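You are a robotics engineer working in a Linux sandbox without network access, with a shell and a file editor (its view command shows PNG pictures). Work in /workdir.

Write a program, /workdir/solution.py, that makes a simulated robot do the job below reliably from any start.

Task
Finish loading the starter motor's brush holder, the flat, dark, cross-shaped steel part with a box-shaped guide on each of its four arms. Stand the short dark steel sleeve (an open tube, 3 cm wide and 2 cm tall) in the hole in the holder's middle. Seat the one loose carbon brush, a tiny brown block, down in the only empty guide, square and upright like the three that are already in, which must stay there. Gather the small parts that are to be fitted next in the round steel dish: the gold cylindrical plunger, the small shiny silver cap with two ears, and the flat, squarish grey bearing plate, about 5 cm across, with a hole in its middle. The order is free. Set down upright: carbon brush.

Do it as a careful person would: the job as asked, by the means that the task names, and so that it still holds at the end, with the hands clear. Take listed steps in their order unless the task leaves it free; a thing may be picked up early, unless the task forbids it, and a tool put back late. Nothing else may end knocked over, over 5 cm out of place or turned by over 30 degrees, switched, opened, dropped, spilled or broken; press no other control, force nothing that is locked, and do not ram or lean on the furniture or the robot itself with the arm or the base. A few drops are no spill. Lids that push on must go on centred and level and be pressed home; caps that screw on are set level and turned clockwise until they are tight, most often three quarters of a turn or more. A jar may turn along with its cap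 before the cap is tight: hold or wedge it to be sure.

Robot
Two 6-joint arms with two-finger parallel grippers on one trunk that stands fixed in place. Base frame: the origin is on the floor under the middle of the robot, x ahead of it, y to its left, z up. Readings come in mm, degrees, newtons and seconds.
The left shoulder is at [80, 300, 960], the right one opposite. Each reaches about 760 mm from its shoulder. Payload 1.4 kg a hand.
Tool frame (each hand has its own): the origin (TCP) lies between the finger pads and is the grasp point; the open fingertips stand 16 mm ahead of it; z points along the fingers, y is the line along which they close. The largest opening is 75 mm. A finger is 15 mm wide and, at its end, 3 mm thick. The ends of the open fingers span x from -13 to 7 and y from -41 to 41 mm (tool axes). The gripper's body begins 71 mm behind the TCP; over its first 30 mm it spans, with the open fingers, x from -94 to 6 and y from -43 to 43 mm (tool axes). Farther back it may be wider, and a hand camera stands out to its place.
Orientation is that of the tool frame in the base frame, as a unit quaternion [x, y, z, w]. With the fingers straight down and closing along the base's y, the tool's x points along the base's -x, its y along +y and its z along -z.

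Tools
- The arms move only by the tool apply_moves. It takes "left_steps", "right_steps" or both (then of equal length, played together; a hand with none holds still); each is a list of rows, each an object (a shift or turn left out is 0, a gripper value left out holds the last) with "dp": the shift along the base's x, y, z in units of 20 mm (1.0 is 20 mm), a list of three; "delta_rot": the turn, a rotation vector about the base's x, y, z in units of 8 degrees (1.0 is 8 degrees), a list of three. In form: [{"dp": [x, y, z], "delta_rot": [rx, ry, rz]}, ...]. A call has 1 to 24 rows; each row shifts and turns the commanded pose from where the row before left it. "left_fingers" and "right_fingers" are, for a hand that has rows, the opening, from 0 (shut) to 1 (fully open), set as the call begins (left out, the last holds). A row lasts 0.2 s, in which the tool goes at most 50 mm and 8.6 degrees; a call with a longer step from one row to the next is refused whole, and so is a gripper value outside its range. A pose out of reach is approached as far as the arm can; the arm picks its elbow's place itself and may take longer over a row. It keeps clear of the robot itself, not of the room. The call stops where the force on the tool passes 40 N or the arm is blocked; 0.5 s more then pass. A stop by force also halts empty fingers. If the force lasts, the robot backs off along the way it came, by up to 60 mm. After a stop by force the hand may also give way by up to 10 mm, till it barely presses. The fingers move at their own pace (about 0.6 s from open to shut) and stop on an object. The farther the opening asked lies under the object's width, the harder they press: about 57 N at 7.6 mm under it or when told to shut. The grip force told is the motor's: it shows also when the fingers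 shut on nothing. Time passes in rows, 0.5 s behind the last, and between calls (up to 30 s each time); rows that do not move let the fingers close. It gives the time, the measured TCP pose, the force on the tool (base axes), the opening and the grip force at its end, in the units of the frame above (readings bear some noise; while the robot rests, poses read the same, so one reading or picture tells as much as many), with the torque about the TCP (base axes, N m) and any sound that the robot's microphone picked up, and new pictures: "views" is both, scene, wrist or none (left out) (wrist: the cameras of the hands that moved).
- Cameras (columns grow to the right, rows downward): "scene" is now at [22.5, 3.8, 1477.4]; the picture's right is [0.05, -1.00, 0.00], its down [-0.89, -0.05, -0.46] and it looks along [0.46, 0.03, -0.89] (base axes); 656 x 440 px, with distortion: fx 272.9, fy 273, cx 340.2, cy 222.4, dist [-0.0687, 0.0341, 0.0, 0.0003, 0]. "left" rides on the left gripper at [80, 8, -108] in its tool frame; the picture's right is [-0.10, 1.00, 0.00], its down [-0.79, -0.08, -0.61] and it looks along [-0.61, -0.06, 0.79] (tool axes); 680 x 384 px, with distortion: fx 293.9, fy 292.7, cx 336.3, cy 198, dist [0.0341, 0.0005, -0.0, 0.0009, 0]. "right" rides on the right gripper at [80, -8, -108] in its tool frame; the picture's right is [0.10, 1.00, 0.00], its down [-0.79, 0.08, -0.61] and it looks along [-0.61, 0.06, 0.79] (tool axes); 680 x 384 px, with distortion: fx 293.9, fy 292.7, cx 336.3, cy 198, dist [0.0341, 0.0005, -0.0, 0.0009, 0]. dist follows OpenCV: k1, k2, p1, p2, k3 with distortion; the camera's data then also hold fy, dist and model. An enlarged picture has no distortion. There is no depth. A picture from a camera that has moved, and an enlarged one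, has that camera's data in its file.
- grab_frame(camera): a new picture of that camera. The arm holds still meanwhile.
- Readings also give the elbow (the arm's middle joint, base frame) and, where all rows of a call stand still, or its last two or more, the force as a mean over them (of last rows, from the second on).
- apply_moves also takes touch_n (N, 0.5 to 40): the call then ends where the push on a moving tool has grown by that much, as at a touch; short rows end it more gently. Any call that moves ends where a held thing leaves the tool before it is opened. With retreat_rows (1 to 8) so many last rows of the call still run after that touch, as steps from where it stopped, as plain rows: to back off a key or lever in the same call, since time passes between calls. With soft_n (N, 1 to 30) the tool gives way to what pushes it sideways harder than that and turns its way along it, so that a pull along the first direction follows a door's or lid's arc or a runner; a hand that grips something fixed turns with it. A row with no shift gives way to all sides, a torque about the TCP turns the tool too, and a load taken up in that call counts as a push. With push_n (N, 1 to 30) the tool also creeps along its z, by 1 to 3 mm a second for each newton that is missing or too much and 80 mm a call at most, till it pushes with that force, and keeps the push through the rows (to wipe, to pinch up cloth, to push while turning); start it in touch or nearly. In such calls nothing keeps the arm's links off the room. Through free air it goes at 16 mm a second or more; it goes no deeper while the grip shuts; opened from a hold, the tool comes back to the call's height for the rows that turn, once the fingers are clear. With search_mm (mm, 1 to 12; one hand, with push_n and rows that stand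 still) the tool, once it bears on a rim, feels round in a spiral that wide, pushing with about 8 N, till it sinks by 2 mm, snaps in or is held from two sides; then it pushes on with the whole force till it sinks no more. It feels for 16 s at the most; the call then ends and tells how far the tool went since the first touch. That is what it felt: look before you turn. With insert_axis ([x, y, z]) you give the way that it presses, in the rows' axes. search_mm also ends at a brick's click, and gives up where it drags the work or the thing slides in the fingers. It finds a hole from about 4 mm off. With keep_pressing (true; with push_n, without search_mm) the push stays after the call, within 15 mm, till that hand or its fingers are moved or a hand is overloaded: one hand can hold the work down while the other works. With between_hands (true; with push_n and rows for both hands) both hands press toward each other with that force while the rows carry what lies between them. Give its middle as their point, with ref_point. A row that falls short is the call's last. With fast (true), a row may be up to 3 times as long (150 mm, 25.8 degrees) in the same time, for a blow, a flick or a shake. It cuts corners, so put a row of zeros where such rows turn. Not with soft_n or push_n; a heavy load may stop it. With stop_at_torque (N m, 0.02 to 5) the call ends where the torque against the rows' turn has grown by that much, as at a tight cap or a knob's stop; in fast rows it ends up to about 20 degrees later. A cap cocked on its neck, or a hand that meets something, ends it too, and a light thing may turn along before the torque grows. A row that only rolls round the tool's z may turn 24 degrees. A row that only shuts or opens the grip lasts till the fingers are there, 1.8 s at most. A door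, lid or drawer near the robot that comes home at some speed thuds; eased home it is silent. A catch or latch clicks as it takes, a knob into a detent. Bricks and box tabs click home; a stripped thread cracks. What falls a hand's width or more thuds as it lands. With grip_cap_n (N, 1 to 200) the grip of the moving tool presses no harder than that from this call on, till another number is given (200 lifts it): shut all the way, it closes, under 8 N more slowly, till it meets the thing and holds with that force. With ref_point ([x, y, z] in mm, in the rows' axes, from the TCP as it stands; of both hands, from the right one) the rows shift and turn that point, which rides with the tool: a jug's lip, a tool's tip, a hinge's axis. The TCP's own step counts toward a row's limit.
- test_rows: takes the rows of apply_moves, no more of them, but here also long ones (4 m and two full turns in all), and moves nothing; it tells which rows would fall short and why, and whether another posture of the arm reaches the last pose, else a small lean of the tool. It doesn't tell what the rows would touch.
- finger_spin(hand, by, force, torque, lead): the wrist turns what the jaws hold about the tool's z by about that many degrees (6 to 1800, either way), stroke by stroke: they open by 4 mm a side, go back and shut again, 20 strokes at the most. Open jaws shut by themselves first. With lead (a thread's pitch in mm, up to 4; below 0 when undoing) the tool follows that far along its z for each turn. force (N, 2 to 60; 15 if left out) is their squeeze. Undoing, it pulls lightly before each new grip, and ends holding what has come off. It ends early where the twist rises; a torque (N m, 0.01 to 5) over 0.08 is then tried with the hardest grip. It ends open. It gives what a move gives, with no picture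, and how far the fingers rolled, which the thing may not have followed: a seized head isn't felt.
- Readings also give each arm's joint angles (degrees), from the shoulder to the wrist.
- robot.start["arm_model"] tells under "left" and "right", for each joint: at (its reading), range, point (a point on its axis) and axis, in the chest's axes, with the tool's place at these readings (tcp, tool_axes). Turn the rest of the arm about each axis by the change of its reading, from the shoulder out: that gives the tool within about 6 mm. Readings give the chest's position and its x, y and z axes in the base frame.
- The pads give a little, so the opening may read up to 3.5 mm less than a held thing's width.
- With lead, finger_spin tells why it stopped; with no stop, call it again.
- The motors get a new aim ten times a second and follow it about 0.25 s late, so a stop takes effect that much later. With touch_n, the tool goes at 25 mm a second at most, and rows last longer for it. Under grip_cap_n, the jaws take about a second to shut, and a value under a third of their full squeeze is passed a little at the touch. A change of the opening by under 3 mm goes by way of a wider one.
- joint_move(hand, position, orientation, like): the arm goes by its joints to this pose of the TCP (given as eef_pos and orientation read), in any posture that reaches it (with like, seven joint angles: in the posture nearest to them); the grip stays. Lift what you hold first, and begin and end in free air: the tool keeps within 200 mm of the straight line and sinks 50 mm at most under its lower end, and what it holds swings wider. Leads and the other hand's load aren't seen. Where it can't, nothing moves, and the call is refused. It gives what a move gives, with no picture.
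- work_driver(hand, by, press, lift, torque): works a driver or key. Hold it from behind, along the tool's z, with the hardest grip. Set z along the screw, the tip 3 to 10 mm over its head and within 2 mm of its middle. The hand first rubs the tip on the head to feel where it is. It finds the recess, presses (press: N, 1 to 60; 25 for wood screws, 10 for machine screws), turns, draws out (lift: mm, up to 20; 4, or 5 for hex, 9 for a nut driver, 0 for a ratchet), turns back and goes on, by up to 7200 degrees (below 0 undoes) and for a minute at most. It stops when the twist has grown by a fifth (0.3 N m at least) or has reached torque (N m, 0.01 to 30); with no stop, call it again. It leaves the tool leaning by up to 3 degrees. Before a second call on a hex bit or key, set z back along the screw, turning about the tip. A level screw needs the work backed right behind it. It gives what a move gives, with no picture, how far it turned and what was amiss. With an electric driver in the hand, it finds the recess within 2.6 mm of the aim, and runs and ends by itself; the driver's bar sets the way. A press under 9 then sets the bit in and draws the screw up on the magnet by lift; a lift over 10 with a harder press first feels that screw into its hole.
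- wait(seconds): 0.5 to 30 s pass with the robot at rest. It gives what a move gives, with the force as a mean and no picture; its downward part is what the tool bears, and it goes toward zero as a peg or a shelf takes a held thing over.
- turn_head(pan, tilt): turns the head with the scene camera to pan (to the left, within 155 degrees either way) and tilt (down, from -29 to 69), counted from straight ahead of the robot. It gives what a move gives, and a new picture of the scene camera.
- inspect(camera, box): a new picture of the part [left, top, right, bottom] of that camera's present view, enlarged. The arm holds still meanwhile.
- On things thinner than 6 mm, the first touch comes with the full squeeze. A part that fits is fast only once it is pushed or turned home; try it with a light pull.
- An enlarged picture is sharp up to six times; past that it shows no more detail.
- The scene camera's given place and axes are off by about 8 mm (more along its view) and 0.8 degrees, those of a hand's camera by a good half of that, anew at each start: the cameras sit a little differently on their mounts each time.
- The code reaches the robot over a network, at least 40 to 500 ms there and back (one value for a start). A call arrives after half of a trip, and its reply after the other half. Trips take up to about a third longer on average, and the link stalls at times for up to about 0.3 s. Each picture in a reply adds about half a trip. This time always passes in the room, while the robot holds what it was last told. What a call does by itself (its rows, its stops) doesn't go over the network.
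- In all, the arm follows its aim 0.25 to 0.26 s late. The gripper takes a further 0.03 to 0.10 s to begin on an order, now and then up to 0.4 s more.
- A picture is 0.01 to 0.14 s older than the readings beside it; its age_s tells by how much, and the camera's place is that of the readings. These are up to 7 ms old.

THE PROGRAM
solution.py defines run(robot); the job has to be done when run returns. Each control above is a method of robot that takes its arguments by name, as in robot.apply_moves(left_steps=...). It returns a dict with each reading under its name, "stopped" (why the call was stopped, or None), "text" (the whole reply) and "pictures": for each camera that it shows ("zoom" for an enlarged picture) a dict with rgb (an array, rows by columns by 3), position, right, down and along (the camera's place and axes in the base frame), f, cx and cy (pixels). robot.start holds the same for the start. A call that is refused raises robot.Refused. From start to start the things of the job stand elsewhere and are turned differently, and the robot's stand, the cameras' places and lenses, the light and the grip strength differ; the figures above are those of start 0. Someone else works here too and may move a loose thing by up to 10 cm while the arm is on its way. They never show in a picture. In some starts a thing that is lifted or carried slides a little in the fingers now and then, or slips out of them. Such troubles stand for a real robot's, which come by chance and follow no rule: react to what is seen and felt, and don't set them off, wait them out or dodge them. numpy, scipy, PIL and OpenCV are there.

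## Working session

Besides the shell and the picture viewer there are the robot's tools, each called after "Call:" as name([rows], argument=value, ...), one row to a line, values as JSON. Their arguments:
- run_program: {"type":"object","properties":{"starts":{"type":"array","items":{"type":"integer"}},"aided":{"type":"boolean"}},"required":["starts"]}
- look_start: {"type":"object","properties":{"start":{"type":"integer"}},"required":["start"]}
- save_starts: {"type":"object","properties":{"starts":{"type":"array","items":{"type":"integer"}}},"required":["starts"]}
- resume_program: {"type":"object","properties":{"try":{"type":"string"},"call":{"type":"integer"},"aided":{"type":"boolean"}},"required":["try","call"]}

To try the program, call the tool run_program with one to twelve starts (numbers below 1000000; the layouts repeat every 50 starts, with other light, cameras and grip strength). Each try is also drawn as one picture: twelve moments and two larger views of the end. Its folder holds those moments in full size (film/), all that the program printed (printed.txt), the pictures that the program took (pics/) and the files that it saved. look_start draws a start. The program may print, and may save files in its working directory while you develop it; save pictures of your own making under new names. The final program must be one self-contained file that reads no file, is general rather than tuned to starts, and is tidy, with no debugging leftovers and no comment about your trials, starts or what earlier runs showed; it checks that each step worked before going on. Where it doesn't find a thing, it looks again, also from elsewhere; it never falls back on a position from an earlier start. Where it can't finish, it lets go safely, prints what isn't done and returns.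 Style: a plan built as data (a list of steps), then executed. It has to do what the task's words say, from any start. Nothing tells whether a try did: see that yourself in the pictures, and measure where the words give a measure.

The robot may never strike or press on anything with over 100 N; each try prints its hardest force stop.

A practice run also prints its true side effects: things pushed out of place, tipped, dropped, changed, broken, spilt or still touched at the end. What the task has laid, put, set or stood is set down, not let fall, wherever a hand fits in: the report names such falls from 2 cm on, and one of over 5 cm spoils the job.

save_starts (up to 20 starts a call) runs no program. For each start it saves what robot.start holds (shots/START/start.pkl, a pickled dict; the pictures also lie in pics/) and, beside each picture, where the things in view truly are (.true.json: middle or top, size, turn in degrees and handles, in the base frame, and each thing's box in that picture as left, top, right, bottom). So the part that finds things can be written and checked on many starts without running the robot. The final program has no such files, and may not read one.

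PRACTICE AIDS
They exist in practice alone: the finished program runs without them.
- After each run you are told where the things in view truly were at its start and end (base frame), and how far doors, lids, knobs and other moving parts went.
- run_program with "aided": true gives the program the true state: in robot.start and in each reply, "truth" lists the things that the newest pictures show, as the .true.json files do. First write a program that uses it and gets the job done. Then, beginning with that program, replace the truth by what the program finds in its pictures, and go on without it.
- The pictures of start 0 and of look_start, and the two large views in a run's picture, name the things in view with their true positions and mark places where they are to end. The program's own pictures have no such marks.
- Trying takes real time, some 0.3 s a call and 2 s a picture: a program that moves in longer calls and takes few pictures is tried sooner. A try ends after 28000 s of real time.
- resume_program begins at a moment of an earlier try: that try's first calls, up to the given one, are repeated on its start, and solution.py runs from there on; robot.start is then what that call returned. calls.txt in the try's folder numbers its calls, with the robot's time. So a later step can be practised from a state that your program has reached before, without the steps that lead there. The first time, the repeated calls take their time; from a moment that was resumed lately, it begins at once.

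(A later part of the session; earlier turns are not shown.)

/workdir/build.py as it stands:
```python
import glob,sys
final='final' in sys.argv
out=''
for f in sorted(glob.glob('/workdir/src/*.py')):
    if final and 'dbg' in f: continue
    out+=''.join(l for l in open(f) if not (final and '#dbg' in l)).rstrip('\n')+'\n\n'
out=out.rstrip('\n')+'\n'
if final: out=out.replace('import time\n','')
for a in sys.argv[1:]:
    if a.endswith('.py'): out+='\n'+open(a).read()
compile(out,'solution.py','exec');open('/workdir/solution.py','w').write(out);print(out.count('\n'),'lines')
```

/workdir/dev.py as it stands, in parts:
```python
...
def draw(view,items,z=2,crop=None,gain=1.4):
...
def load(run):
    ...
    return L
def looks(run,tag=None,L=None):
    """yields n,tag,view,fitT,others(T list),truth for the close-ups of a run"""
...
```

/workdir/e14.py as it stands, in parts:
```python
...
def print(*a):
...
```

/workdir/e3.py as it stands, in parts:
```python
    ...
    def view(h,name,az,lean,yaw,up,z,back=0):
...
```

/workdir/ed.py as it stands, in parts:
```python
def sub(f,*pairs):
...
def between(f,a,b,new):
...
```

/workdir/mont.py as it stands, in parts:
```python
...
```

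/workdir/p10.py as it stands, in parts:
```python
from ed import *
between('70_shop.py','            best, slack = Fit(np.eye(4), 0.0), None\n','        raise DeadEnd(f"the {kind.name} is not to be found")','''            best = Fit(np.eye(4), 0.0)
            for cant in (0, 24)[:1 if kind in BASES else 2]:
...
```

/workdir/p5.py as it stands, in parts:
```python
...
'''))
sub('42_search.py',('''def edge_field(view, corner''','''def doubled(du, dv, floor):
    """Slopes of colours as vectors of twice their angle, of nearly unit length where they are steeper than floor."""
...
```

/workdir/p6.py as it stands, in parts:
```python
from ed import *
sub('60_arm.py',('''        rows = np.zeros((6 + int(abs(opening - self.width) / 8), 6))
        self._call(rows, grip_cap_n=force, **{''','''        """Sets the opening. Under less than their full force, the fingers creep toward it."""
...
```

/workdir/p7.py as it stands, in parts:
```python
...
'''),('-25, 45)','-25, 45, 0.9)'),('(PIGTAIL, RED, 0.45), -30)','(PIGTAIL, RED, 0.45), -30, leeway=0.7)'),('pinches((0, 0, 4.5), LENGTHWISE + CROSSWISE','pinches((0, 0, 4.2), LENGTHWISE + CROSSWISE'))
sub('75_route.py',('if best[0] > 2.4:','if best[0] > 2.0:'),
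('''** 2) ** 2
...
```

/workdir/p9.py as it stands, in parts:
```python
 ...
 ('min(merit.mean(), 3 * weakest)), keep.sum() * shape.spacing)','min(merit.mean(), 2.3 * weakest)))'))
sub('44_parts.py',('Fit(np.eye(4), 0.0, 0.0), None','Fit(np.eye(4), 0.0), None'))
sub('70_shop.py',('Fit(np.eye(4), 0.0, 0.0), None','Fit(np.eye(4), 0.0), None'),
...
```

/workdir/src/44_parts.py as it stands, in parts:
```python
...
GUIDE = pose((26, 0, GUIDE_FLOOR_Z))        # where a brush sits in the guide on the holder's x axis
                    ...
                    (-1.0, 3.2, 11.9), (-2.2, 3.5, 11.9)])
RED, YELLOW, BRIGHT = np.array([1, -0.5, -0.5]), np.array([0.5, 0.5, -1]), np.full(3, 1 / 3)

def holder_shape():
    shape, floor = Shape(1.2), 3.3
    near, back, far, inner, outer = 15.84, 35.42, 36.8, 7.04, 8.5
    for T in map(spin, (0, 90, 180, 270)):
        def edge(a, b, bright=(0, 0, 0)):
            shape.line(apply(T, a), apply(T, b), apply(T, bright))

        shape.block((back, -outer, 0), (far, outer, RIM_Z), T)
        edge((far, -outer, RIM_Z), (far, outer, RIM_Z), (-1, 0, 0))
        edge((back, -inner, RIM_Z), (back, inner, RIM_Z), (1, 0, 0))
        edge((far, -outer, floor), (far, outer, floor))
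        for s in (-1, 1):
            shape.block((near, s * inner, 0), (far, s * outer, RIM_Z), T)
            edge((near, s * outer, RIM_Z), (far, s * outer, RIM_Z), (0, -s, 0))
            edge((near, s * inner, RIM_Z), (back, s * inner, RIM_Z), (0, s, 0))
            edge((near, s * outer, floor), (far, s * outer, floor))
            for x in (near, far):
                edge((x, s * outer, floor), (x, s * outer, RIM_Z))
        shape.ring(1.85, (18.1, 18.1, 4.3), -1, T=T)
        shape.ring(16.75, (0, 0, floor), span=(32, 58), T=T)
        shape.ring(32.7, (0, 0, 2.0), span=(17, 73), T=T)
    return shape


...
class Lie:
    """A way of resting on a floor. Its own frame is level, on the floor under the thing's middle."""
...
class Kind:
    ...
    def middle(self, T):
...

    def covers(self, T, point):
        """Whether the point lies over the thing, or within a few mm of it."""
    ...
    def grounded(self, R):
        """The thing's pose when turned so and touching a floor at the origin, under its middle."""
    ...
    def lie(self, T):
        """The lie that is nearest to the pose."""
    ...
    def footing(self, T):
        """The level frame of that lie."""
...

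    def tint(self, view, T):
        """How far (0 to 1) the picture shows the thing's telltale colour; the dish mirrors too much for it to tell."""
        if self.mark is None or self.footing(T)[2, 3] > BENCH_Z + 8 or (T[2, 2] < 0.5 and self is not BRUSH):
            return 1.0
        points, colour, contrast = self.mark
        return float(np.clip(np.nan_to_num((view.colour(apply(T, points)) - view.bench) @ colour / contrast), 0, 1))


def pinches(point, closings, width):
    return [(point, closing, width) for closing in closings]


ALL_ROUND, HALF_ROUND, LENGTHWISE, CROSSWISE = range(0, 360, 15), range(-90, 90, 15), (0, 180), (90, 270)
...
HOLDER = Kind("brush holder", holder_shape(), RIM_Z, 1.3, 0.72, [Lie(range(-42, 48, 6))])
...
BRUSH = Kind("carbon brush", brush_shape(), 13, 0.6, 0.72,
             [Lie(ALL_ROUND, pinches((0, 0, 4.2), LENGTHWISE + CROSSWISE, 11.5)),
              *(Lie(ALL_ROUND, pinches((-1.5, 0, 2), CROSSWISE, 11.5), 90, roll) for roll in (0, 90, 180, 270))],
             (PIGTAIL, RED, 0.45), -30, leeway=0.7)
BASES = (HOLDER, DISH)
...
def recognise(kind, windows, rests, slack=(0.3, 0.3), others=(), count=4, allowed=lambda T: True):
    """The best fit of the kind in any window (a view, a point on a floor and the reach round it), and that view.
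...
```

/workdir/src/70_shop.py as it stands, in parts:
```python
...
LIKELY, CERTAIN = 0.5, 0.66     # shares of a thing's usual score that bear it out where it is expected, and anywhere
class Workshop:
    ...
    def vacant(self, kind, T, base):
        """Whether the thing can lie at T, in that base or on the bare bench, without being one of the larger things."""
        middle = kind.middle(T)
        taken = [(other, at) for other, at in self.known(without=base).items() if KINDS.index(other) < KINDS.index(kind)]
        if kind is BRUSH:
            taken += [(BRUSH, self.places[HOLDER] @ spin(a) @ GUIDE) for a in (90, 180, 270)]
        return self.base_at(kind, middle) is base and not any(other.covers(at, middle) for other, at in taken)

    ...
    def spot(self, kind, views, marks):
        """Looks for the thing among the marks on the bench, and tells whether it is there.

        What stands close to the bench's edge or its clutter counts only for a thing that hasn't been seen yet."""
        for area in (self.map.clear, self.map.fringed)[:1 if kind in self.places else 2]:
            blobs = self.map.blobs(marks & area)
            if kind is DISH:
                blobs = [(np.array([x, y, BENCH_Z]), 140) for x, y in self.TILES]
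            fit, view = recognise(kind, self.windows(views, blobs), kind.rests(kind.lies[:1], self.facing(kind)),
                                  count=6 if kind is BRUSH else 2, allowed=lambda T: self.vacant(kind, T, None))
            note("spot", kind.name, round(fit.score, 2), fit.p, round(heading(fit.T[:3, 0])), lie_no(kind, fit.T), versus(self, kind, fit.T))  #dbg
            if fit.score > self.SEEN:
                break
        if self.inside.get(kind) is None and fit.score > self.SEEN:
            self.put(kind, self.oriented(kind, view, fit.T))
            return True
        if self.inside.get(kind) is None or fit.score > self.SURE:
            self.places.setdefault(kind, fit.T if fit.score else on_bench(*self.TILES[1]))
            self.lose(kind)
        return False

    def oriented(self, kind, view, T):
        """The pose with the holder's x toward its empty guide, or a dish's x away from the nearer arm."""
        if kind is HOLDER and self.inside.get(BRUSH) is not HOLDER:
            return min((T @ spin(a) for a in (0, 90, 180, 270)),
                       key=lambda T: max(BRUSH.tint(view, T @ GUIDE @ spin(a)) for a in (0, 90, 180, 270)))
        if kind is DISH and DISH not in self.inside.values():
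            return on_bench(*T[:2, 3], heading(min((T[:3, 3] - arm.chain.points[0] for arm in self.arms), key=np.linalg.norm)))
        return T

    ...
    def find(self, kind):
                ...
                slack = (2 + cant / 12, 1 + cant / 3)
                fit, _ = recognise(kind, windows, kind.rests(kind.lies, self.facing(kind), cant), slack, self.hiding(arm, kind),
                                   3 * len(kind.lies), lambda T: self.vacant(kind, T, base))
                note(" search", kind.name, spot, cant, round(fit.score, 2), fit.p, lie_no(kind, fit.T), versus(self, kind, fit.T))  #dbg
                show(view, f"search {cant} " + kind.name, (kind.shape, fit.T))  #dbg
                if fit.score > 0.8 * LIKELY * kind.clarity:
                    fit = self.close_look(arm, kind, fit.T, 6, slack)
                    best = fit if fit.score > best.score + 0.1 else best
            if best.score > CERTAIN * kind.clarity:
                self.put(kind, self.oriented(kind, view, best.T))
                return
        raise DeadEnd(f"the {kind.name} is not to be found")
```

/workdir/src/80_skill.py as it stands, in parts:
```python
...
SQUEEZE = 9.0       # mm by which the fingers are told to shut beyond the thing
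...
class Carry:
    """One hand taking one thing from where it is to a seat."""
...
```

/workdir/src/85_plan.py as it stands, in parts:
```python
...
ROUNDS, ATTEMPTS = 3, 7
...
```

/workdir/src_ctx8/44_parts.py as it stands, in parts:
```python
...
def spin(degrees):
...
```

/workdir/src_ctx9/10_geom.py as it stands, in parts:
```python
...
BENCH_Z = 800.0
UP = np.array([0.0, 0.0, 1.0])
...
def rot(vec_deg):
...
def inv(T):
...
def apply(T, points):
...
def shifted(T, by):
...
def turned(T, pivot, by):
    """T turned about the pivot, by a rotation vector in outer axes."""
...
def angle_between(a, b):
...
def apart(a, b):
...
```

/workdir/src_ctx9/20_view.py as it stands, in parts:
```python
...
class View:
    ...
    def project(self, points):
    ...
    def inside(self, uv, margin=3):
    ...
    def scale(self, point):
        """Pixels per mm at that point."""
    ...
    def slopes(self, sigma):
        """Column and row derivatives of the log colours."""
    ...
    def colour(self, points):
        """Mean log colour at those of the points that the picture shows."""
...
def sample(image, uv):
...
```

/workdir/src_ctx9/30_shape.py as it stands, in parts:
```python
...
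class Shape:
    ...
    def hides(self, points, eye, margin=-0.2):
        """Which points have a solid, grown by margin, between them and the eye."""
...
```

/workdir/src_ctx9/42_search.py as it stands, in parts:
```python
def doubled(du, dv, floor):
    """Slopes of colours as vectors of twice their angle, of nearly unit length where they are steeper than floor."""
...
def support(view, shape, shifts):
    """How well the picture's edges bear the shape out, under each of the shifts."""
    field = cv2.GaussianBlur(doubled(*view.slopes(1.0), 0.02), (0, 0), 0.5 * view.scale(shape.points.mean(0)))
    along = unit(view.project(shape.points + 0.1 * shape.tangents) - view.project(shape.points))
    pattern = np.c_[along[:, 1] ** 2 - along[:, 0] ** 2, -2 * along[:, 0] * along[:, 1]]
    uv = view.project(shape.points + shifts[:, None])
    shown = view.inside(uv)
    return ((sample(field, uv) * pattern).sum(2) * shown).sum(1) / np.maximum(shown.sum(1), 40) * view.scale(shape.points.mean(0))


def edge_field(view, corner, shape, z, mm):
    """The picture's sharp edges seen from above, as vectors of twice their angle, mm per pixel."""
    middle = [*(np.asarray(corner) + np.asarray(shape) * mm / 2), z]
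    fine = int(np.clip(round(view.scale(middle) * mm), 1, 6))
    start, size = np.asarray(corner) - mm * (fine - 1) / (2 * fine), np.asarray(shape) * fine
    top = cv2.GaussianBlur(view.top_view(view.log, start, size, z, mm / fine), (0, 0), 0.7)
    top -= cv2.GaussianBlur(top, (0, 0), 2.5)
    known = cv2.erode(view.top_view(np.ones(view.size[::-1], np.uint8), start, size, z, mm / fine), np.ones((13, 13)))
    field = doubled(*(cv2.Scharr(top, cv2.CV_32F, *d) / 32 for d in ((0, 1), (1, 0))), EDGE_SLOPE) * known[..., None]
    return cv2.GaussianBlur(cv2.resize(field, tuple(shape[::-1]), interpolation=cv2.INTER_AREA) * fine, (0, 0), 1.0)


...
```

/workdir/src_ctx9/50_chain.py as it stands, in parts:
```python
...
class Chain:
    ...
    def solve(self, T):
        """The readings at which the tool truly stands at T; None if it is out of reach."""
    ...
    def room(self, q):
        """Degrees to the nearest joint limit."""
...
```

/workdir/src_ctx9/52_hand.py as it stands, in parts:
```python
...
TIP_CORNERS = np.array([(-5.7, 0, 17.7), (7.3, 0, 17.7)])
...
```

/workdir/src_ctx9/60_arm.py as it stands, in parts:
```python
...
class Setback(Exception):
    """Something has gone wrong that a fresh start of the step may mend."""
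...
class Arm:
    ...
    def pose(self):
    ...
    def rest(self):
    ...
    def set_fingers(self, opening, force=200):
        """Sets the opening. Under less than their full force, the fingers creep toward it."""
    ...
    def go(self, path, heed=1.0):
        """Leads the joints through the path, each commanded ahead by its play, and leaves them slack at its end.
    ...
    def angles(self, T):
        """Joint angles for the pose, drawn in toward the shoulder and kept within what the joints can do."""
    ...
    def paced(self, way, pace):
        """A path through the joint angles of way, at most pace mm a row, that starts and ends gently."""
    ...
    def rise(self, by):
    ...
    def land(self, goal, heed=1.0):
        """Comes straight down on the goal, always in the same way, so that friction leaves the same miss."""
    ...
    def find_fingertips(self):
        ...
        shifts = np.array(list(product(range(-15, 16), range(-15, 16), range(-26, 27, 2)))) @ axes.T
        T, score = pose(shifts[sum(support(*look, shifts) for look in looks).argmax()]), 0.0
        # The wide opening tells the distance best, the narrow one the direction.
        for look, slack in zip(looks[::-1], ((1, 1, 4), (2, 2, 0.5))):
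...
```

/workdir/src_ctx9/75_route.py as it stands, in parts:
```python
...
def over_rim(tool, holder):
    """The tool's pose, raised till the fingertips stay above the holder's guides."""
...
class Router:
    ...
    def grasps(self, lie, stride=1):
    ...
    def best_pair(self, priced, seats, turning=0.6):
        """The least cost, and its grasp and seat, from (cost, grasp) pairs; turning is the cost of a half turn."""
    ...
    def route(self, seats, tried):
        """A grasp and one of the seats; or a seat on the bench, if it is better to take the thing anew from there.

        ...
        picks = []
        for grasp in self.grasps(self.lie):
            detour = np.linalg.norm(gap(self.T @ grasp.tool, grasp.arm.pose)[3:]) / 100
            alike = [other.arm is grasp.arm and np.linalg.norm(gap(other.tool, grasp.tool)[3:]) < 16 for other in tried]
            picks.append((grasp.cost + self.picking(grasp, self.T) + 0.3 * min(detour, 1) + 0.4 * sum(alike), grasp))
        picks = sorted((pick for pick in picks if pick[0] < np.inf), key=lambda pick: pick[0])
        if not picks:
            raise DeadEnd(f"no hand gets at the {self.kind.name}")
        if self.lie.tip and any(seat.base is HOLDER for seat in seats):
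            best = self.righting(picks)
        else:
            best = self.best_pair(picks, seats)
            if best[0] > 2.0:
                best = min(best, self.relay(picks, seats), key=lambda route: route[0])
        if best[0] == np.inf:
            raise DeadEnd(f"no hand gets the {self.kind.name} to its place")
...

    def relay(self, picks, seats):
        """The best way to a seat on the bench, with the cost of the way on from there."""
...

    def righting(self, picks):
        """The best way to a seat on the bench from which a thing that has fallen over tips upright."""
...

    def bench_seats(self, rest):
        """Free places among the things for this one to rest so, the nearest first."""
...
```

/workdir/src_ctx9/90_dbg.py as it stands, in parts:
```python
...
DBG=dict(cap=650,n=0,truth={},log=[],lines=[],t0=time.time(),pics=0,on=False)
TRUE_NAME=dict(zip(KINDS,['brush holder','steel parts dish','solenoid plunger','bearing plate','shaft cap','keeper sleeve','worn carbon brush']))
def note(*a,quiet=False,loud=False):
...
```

```bash
cd /workdir && cat > p11.py <<'EOF'
from ed import *
sub('52_hand.py') if 0 else None
sub('60_arm.py',
 ('''        T, score = pose(shifts[sum(support(*look, shifts) for look in looks).argmax()]), 0.0
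''','''        T, score = pose(shifts[sum(support(*look, shifts) for look in looks).argmax()]), 0.0
'''))
between('42_search.py','    uv = view.project(shape.points + shifts[:, None])\n','\n\ndef edge_field','''    means = []
    for some in np.array_split(shifts, len(shifts) // 500 + 1):
        uv = view.project(shape.points + some[:, None])
        shown = view.inside(uv)
        means.append(((sample(field, uv) * pattern).sum(2) * shown).sum(1) / np.maximum(shown.sum(1), 40))
    return np.concatenate(means) * scale
''')
sub('42_search.py',
 ('''    field = cv2.GaussianBlur(doubled(*view.slopes(1.0), 0.02), (0, 0), 0.5 * view.scale(shape.points.mean(0)))
''','''    scale = view.scale(shape.points.mean(0))
    field = cv2.GaussianBlur(doubled(*view.slopes(1.0), 0.02), (0, 0), 0.5 * scale)
'''))
between('44_parts.py','    def tint(self, view, T):','\n\ndef pinches','''    def tint(self, view, T):
        """How far (0 to 1) the picture shows the thing's telltale colour.

        Only the brush's red pigtail still tells in the mirroring dish, or when the thing has fallen over."""
        if self is not BRUSH and (self.mark is None or self.footing(T)[2, 3] > BENCH_Z + 8 or T[2, 2] < 0.5):
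            return 1.0
        (points, colour, contrast), shares = self.mark, []
        for rolled in (T @ spin(a) for a in QUARTERS[:1 if T[2, 2] > 0.9 else 4]):
            shown = points if T[2, 2] > 0 else points[~self.shape.hides(points, apply(inv(rolled), view.eye))]
            shares.append((view.colour(apply(rolled, shown)) - view.bench) @ colour / contrast if len(shown) > 1 else 0.5)
        return float(np.clip(np.nan_to_num(shares).max(), 0, 1))
''')
sub('44_parts.py',
 ('''              *(Lie(ALL_ROUND, pinches((-1.5, 0, 2), CROSSWISE, 11.5), 90, roll) for roll in (0, 90, 180, 270))],''',
  '''              *(Lie(ALL_ROUND, pinches((x, 0, z), CROSSWISE, 11.5), tip) for tip, x, z in ((52, -2, 3), (90, -1.5, 2), (135, -2, 3)))],'''),
 ('''RED, YELLOW, BRIGHT =''','''QUARTERS = (0, 90, 180, 270)
RED, YELLOW, BRIGHT ='''),
 ('for T in map(spin, (0, 90, 180, 270)):','for T in map(spin, QUARTERS):'),
 ('pinches((0, 0, 4.2), LENGTHWISE + CROSSWISE, 11.5)','pinches((0, 0, 4.2), QUARTERS, 11.5)'))
sub('70_shop.py',
 ('''            return min((T @ spin(a) for a in (0, 90, 180, 270)),
                       key=lambda T: max(BRUSH.tint(view, T @ GUIDE @ spin(a)) for a in (0, 90, 180, 270)))''',
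  '''            return min((T @ spin(a) for a in QUARTERS), key=lambda T: max(BRUSH.tint(view, T @ GUIDE @ spin(a)) for a in QUARTERS))'''),
 ('for a in (90, 180, 270)]','for a in QUARTERS[1:]]'),
 ('''        if self.inside.get(kind) is None and fit.score > self.SEEN:
''','''        # A thing that is still where it was lost may have fallen over, and needs a closer look.
        doubtful = kind not in BASES and kind in self.missing and apart(fit.p, self.missing[kind]) < 12
        if self.inside.get(kind) is None and fit.score > self.SEEN and not doubtful:
'''),
 ('''            if best.score > CERTAIN * kind.clarity:
''','''            expected = any(apart(kind.middle(best.T), p) < 15 for p in strays if apart(p, last) < 150)
            if best.score > (LIKELY if expected else CERTAIN) * kind.clarity:
'''))
sub('75_route.py',
 ('''            best = self.righting(picks)
        else:
            best = self.best_pair(picks, seats)
            if best[0] > 2.0:
                best = min(best, self.relay(picks, seats), key=lambda route: route[0])
''','''            seats = self.righting_seats()
        best = self.best_pair(picks, seats)
        if best[0] > 2.0:
            best = min(best, self.relay(picks, seats), key=lambda route: route[0])
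'''),
 ('''        for grasp in self.grasps(self.lie):
            detour''','''        for grasp in self.grasps(self.lie):
            if self.shop.inside[self.kind] is HOLDER:
                tool = over_rim(self.T @ grasp.tool, self.shop.places[HOLDER])
                if apply(tool, TIP_CORNERS)[:, 2].min() > apply(self.T, self.kind.shape.points)[:, 2].max() - 2:
                    continue
                grasp.tool = inv(self.T) @ tool
            detour'''))
between('75_route.py','    def righting(self, picks):','    def bench_seats','''    def righting_seats(self):
        """Seats on the bench from which a thing that has fallen over tips upright, or first onto its side."""
        goal = 0 if self.lie.tip < 110 else 90
        rests = {tilt: self.kind.grounded(rot((0, goal + tilt - self.lie.tip, 0)) @ self.lie.turn) for tilt in (10, 25)}
        return [replace(seat, cost=seat.cost + tilt / 30) for tilt, rest in rests.items() for seat in self.bench_seats(rest)[:240]]

''')
EOF
python p11.py && python build.py && cat t53.py | head -40; cat fake.py | head -50
```

```text
1979 lines
from dev import *
for run,nn,spot in (('025_start75',296,(455,-89.4,800)),('025_start74',349,(523.6,-43.2,800)),('025_start75',302,(503.1,110.3,813)),('025_start70',305,(392,597.5,800))):
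  for n,tg,v,T,oth,tr in looks(run,'search 0 sleeve'):
    if n!=nn: continue
    H=[x for x in looks(run,'brush holder')][-1][3];spot=np.array(spot,float);k=SLEEVE
    windows=[(v,spot+(dx,dy,0),28) for dx,dy in product((-26,26),repeat=2)]
    for cant in (0,24):
        t=time.time();f,_=recognise(k,windows,k.rests(k.lies,0,cant),(2+cant/12,1+cant/3),[(HOLDER.shape,H)],6)
        print(run,n,cant,round(f.score,2),k.middle(f.T),round(angle_between(f.T[:3,2],UP)),tr['keeper sleeve']['centre'],round(time.time()-t,1))
    cv2.imwrite(f'v/s{n}.jpg',draw(v,[(k.shape,f.T)],z=1))
# offline dry run: ideal arm, true places, no pictures -> tests planner and motion code
from dev import *
import json,sys
class Fake:
    class Refused(Exception):pass
    def __init__(s,S):
        s.start=S;s.T={h:pose(S[h+'_eef_pos'],Rotation.from_quat(S[h+'_orientation']).as_matrix()) for h in('left','right')};s.w={h:75 for h in s.T};s.rows=0;s.calls=0;s.held=0
        s.C={h:Chain(S,h) for h in s.T};s.min3=99
    def apply_moves(s,**kw):
        h='left' if 'left_steps' in kw else 'right';assert 1<=len(kw[h+'_steps'])<=24;s.calls+=1
        for r in kw[h+'_steps']:
            st=np.r_[np.array(r['dp'])*20,np.array(r['delta_rot'])*8];assert np.linalg.norm(st[:3])<=50 and np.linalg.norm(st[3:])<=8.6
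            s.T[h]=nudged(s.T[h],st);s.rows+=1;q=s.C[h].inverse(s.T[h]);s.min3=min(s.min3,q[2])
        if h+'_fingers' in kw:s.w[h]=max(kw[h+'_fingers']*75,s.held)
        return {h+'_eef_pos':s.T[h][:3,3],h+'_orientation':Rotation.from_matrix(s.T[h][:3,:3]).as_quat(),h+'_gripper_width':s.w[h],h+'_joint angles':np.insert(q,2,0),'stopped':None}
def truth(n):
    tr={}
    for f in glob.glob(f'shots/{n}/pics/*.true.json'):
        J=json.load(open(f));J=J if isinstance(J,list) else J.get('things',J)
        for x in J:tr[x['name']]=x
    return tr
if __name__=='__main__':
  Arm.PLAY=Arm.PLAY*0
  Workshop.take_bearings=lambda *a:None;Workshop.sight=lambda *a:True;Carry.look_at_load=lambda s:None
  Carry.insert=lambda s:s.arm.land(s.goal(-3))
  lines=[]
  import dev
  dev.note=lambda *a,**k:lines.append(a) if a[0]=='route' else None
  for n in map(int,sys.argv[1:]):
    S=pickle.load(open(f'shots/{n}/start.pkl','rb'));tr=truth(n)
    if any(TRUE_NAME[k] not in tr for k in KINDS):print(n,'not all shown');continue
    R=Fake(S);shop=Workshop(R);shop.map=type("M",(),dict(is_clear=lambda s,p:np.ones(len(p),bool)))();shop.park();t=time.time();out=[]
    for a in shop.arms:a.mount_score=1
    for k in KINDS:x=tr[TRUE_NAME[k]];T=on_bench(*x['centre'][:2],x.get('yaw',0));shop.put(k,shop.oriented(k,None,T) if k is DISH else T)
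    for step in PLAN:
        for _ in range(3):
            c=Carry(shop,step.kind)
            try:
                c.reach_for(step.seats,[]);R.held=c.grasp.width;c.take();c.bring();c.set_down();R.held=0;c.let_go();a=lines[-1]
                out.append(f"{a[1].split()[-1][:5]}:{a[3][0]}{a[5]}/{a[2]:.1f}"+('' if c.seat.base else '>'))
                if c.seat.base:break
            except Setback as e:out.append('!'+str(e));break
    print(n,*out,f'| {R.calls}c j3>{R.min3:.0f} {time.time()-t:.0f}s',all(s.done(shop) for s in PLAN))
```

```bash
cd /workdir && cat > t55.py <<'EOF'
from dev import *
import re,sys
k=BRUSH;ims=[]
for run in sys.argv[1:]:
  notes=open(glob.glob(f'runs/{run}*/notes.txt')[0]).read()
  L=pickle.load(open(glob.glob(f'runs/{run}*/log.pkl')[0],'rb'));done=0
  for n,tg,v,T,oth,tr in looks(run,'search 0 carbon brush',L):
    m=re.search(rf'^ *{n}  search carbon brush \[(.*?)\]',notes,re.M);spot=np.array(m.group(1).split(),float)
    t=tr['worn carbon brush'];near=apart(spot,t['centre'])<45
    if done>=3 and not near: continue
    done+=1
    windows=[(v,spot+(dx,dy,0),28) for dx,dy in product((-26,26),repeat=2)]
    hc=np.array(tr['brush holder']['centre'],float);others=[];allowed=lambda T:True
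    if apart(spot,hc)<40:
        f,_=recognise(HOLDER,[(v,np.r_[hc[:2],800],20)],HOLDER.rests(HOLDER.lies,-90));H=f.T;others=[(HOLDER.shape,H)]
        allowed=lambda T:all(not BRUSH.covers(H@spin(a)@GUIDE,k.middle(T)) for a in (90,180,270))
    for cant in (0,24):
        t0=time.time();f,_=recognise(k,windows,k.rests(k.lies,0,cant),(2+cant/12,1+cant/3),others,3*len(k.lies),allowed)
        print(run[4:],n,'NEAR' if near else '',cant,round(f.score,2),k.middle(f.T),round(angle_between(f.T[:3,2],UP)),'true',t['centre'],t.get('tilt'),round(time.time()-t0,1))
        if near and len(ims)<12: ims.append(draw(v,[(k.shape,f.T)],z=3,crop=(330,300)))
cv2.imwrite('v/a.jpg',np.vstack([np.hstack((ims+[ims[0]*0]*4)[i:i+4]) for i in range(0,len(ims),4)]))
EOF
python t55.py 026_start70 026_start76 026_start78 027_start108 2>&1 | head -70
```

```text
start70 208 NEAR 0 0.23 [ 516.12 -127.07  807.70] 135 true [518.0, -126.0, 816.0] 51 2.1
start70 208 NEAR 24 0.38 [ 517.90 -123.98  812.18] 58 true [518.0, -126.0, 816.0] 51 10.6
start70 213  0 0.16 [ 602.17  117.25  818.25] 90 true [518.0, -126.0, 816.0] 51 2.2
start70 213  24 0.33 [ 557.60  144.69  817.97] 149 true [518.0, -126.0, 816.0] 51 10.7
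start70 219 NEAR 0 0.02 [520.01 -53.36 808.40] 90 true [518.0, -126.0, 816.0] 51 1.8
start70 219 NEAR 24 0.09 [ 532.69 -119.60  810.27] 94 true [518.0, -126.0, 816.0] 51 10.6
start70 323 NEAR 0 0.31 [ 515.71 -125.73  811.07] 52 true [517.0, -126.0, 816.0] 51 2.2
start70 323 NEAR 24 0.36 [ 517.52 -124.19  812.06] 59 true [517.0, -126.0, 816.0] 51 10.9
start70 334 NEAR 0 0.03 [ 516.90 -123.84  808.36] 90 true [517.0, -126.0, 816.0] 51 1.8
start70 334 NEAR 24 0.0 [ 0.00  0.00  6.50] 0 true [517.0, -126.0, 816.0] 51 10.2
start70 348 NEAR 0 0.28 [ 515.76 -128.98  807.54] 135 true [517.0, -126.0, 816.0] 51 2.0
start70 348 NEAR 24 0.36 [ 517.75 -124.42  811.46] 60 true [517.0, -126.0, 816.0] 51 10.8
start70 359 NEAR 0 0.18 [ 520.09 -120.50  808.39] 90 true [517.0, -126.0, 816.0] 51 2.0
start70 359 NEAR 24 0.01 [475.80 -97.05 810.47] 87 true [517.0, -126.0, 816.0] 51 10.7
start70 389 NEAR 0 0.3 [ 515.76 -128.94  807.59] 135 true [517.0, -126.0, 816.0] 51 2.1
start70 389 NEAR 24 0.37 [ 517.61 -124.28  811.83] 59 true [517.0, -126.0, 816.0] 51 11.0
start70 400 NEAR 0 0.18 [ 520.08 -120.22  808.39] 90 true [517.0, -126.0, 816.0] 51 1.9
start70 400 NEAR 24 0.03 [475.96 -96.89 810.04] 89 true [517.0, -126.0, 816.0] 51 10.3
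start70 414 NEAR 0 0.32 [ 515.83 -125.76  811.07] 52 true [517.0, -126.0, 816.0] 51 1.9
start70 414 NEAR 24 0.37 [ 517.58 -124.11  812.44] 58 true [517.0, -126.0, 816.0] 51 8.1
start70 425 NEAR 0 0.02 [519.76 -53.69 808.39] 90 true [517.0, -126.0, 816.0] 51 1.9
start70 425 NEAR 24 0.05 [476.05 -97.33 809.80] 90 true [517.0, -126.0, 816.0] 51 10.6
start70 455 NEAR 0 0.3 [ 515.69 -129.02  807.56] 135 true [517.0, -126.0, 816.0] 51 2.0
start70 455 NEAR 24 0.44 [ 517.58 -124.22  812.04] 44 true [517.0, -126.0, 816.0] 51 8.9
start70 466 NEAR 0 0.07 [533.75 -99.58 808.41] 90 true [517.0, -126.0, 816.0] 51 1.3
start70 466 NEAR 24 0.0 [ 0.00  0.00  6.50] 0 true [517.0, -126.0, 816.0] 51 7.1
start76 213 NEAR 0 0.59 [ 517.98 -136.34  810.58] 52 true [523.0, -127.0, 812.0] 60 1.5
start76 213 NEAR 24 0.45 [ 518.02 -136.57  808.32] 118 true [523.0, -127.0, 812.0] 60 7.3
start76 220  0 0.29 [ 432.94   79.35  817.56] 135 true [523.0, -127.0, 812.0] 60 1.2
start76 220  24 0.26 [ 404.51  101.82  819.14] 106 true [523.0, -127.0, 812.0] 60 6.3
start76 226 NEAR 0 0.51 [ 517.76 -136.18  810.75] 52 true [523.0, -127.0, 812.0] 60 1.3
start76 226 NEAR 24 0.4 [ 515.27 -139.07  806.18] 159 true [523.0, -127.0, 812.0] 60 7.3
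start76 345 NEAR 0 0.56 [ 516.39 -136.54  808.61] 90 true [524.0, -127.0, 812.0] 60 2.8
start76 345 NEAR 24 0.43 [ 518.19 -136.80  809.21] 118 true [524.0, -127.0, 812.0] 60 13.7
start78 187 NEAR 0 0.41 [ 395.63 -286.43  804.40] 135 true [395.0, -284.0, 804.0] 136 1.9
start78 187 NEAR 24 0.41 [ 395.62 -287.03  804.06] 154 true [395.0, -284.0, 804.0] 136 5.7
start78 194  0 0.21 [ 582.49  136.92  818.66] 90 true [395.0, -284.0, 804.0] 136 1.6
start78 194  24 0.25 [ 581.23  137.48  817.19] 156 true [395.0, -284.0, 804.0] 136 7.6
start78 200  0 0.18 [ 518.61 -120.76  808.44] 90 true [395.0, -284.0, 804.0] 136 1.2
start78 200  24 0.12 [ 518.08 -131.10  808.45] 114 true [395.0, -284.0, 804.0] 136 6.6
start78 334 NEAR 0 0.41 [ 395.42 -286.54  804.40] 135 true [395.0, -284.0, 804.0] 136 1.3
start78 334 NEAR 24 0.39 [ 395.47 -287.79  807.29] 83 true [395.0, -284.0, 804.0] 136 7.5
start78 359 NEAR 0 0.42 [ 395.33 -286.70  804.57] 135 true [395.0, -284.0, 804.0] 136 1.6
start78 359 NEAR 24 0.39 [ 395.30 -287.27  804.55] 154 true [395.0, -284.0, 804.0] 136 6.1
start78 446 NEAR 0 0.44 [ 395.70 -286.31  804.80] 135 true [395.0, -284.0, 804.0] 136 1.2
start78 446 NEAR 24 0.4 [ 396.12 -289.15  804.65] 155 true [395.0, -284.0, 804.0] 136 7.1
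start108 206 NEAR 0 0.73 [ 506.32 -318.39  805.42] 90 true [500.0, -313.0, 805.0] 90 1.3
start108 206 NEAR 24 0.4 [ 506.16 -317.14  805.50] 90 true [500.0, -313.0, 805.0] 90 5.7
start108 317 NEAR 0 0.73 [ 506.08 -318.77  805.49] 90 true [500.0, -313.0, 805.0] 90 1.2
start108 317 NEAR 24 0.42 [ 505.94 -317.54  805.33] 88 true [500.0, -313.0, 805.0] 90 5.6
start108 342 NEAR 0 0.75 [ 506.01 -318.81  805.37] 90 true [500.0, -313.0, 805.0] 90 1.1
start108 342 NEAR 24 0.45 [ 505.85 -317.39  805.68] 90 true [500.0, -313.0, 805.0] 90 5.7
start108 367 NEAR 0 0.8 [ 506.06 -318.80  805.35] 90 true [500.0, -313.0, 805.0] 90 1.2
start108 367 NEAR 24 0.49 [ 505.35 -319.17  806.78] 80 true [500.0, -313.0, 805.0] 90 5.6
```

View /workdir/v/a.jpg

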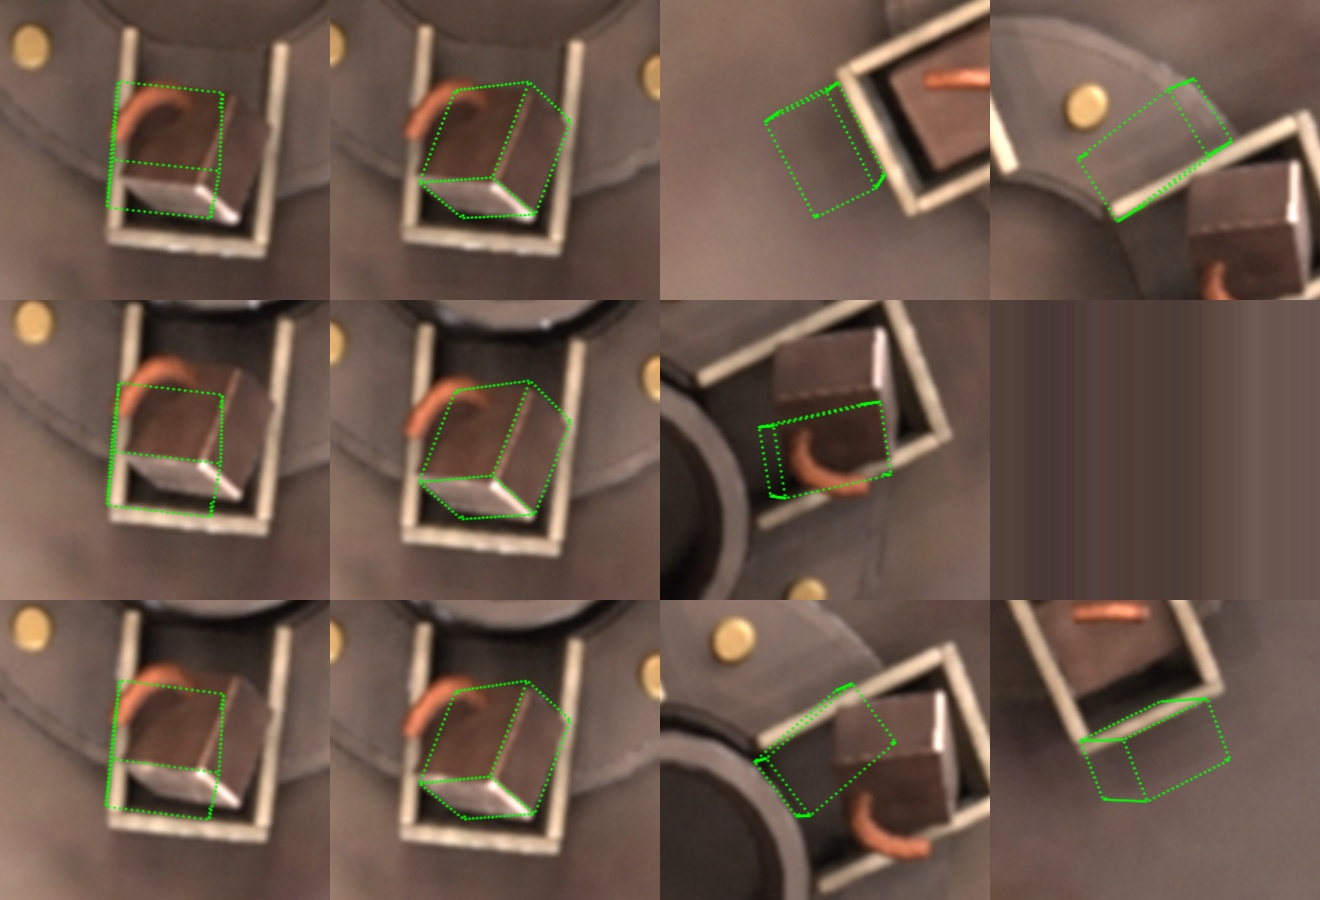

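```bash
cd /workdir && python - <<'EOF'
from ed import *
sub('70_shop.py',('for p in strays if apart(p, last) < 150)\n','for p in (last, *strays) if apart(p, last) < 150)\n'))
EOF
cat > e15.py <<'EOF'
# brush-only recovery test: let go of it in odd ways
import random
PLAN=PLAN[3:4];ROUNDS=2;ATTEMPTS=12
_bring=Carry.bring;DONE=[];DBG['cap']=420
def bring(c):
    S=c.shop.robot.start;rnd=random.Random(int(abs(S['left_eef_pos'][0]*977+S['right_eef_pos'][1]*131))+len(DONE));arm=c.arm
    if len(DONE)>=2 or c.kind.lie(arm.pose@c.hold).tip or (DONE and c.seat.base is None): return _bring(c)
    DONE.append(1)
    if len(DONE)==1:
        T=arm.pose@c.hold
        opts=[turned(arm.pose,T[:3,3],s*a*arm.pose[:3,1]) for a in (85,75,65,50) for s in (1,-1)]
        opts=[o for o in opts if arm.chain.room(arm.chain.solve(o))>2 and abs(o[2,0])<.85 and o[2,2]<0]
        if opts:
            arm.rise(40);arm.go(arm.paced([arm.q,arm.angles(shifted(opts[0],40*UP)),arm.angles(shifted(opts[0],rnd.uniform(3,25)*UP))],15))
        arm.set_fingers(c.grasp.width+3,20)
    else:
        _bring(c);arm.land(c.goal(rnd.uniform(6,20)));arm.set_fingers(c.grasp.width+1.0)
    arm.rest();arm.set_fingers(c.grasp.width-SQUEEZE);t=DBG['truth'][TRUE_NAME[c.kind]]
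    note('SABOTAGE',c.kind.name,t['centre'],'tilt',t.get('tilt'))
    raise Setback('*')
Carry.bring=bring
_print=print
def print(*a):
    if not DBG['on'] or 'one' in a[0] and ': the' not in a[0] or 'calls' in a[0] or 'CRASH' in a[0] or 'CUT' in a[0]: _print(*a)
EOF
python build.py e15.py
```

```text
2004 lines
```

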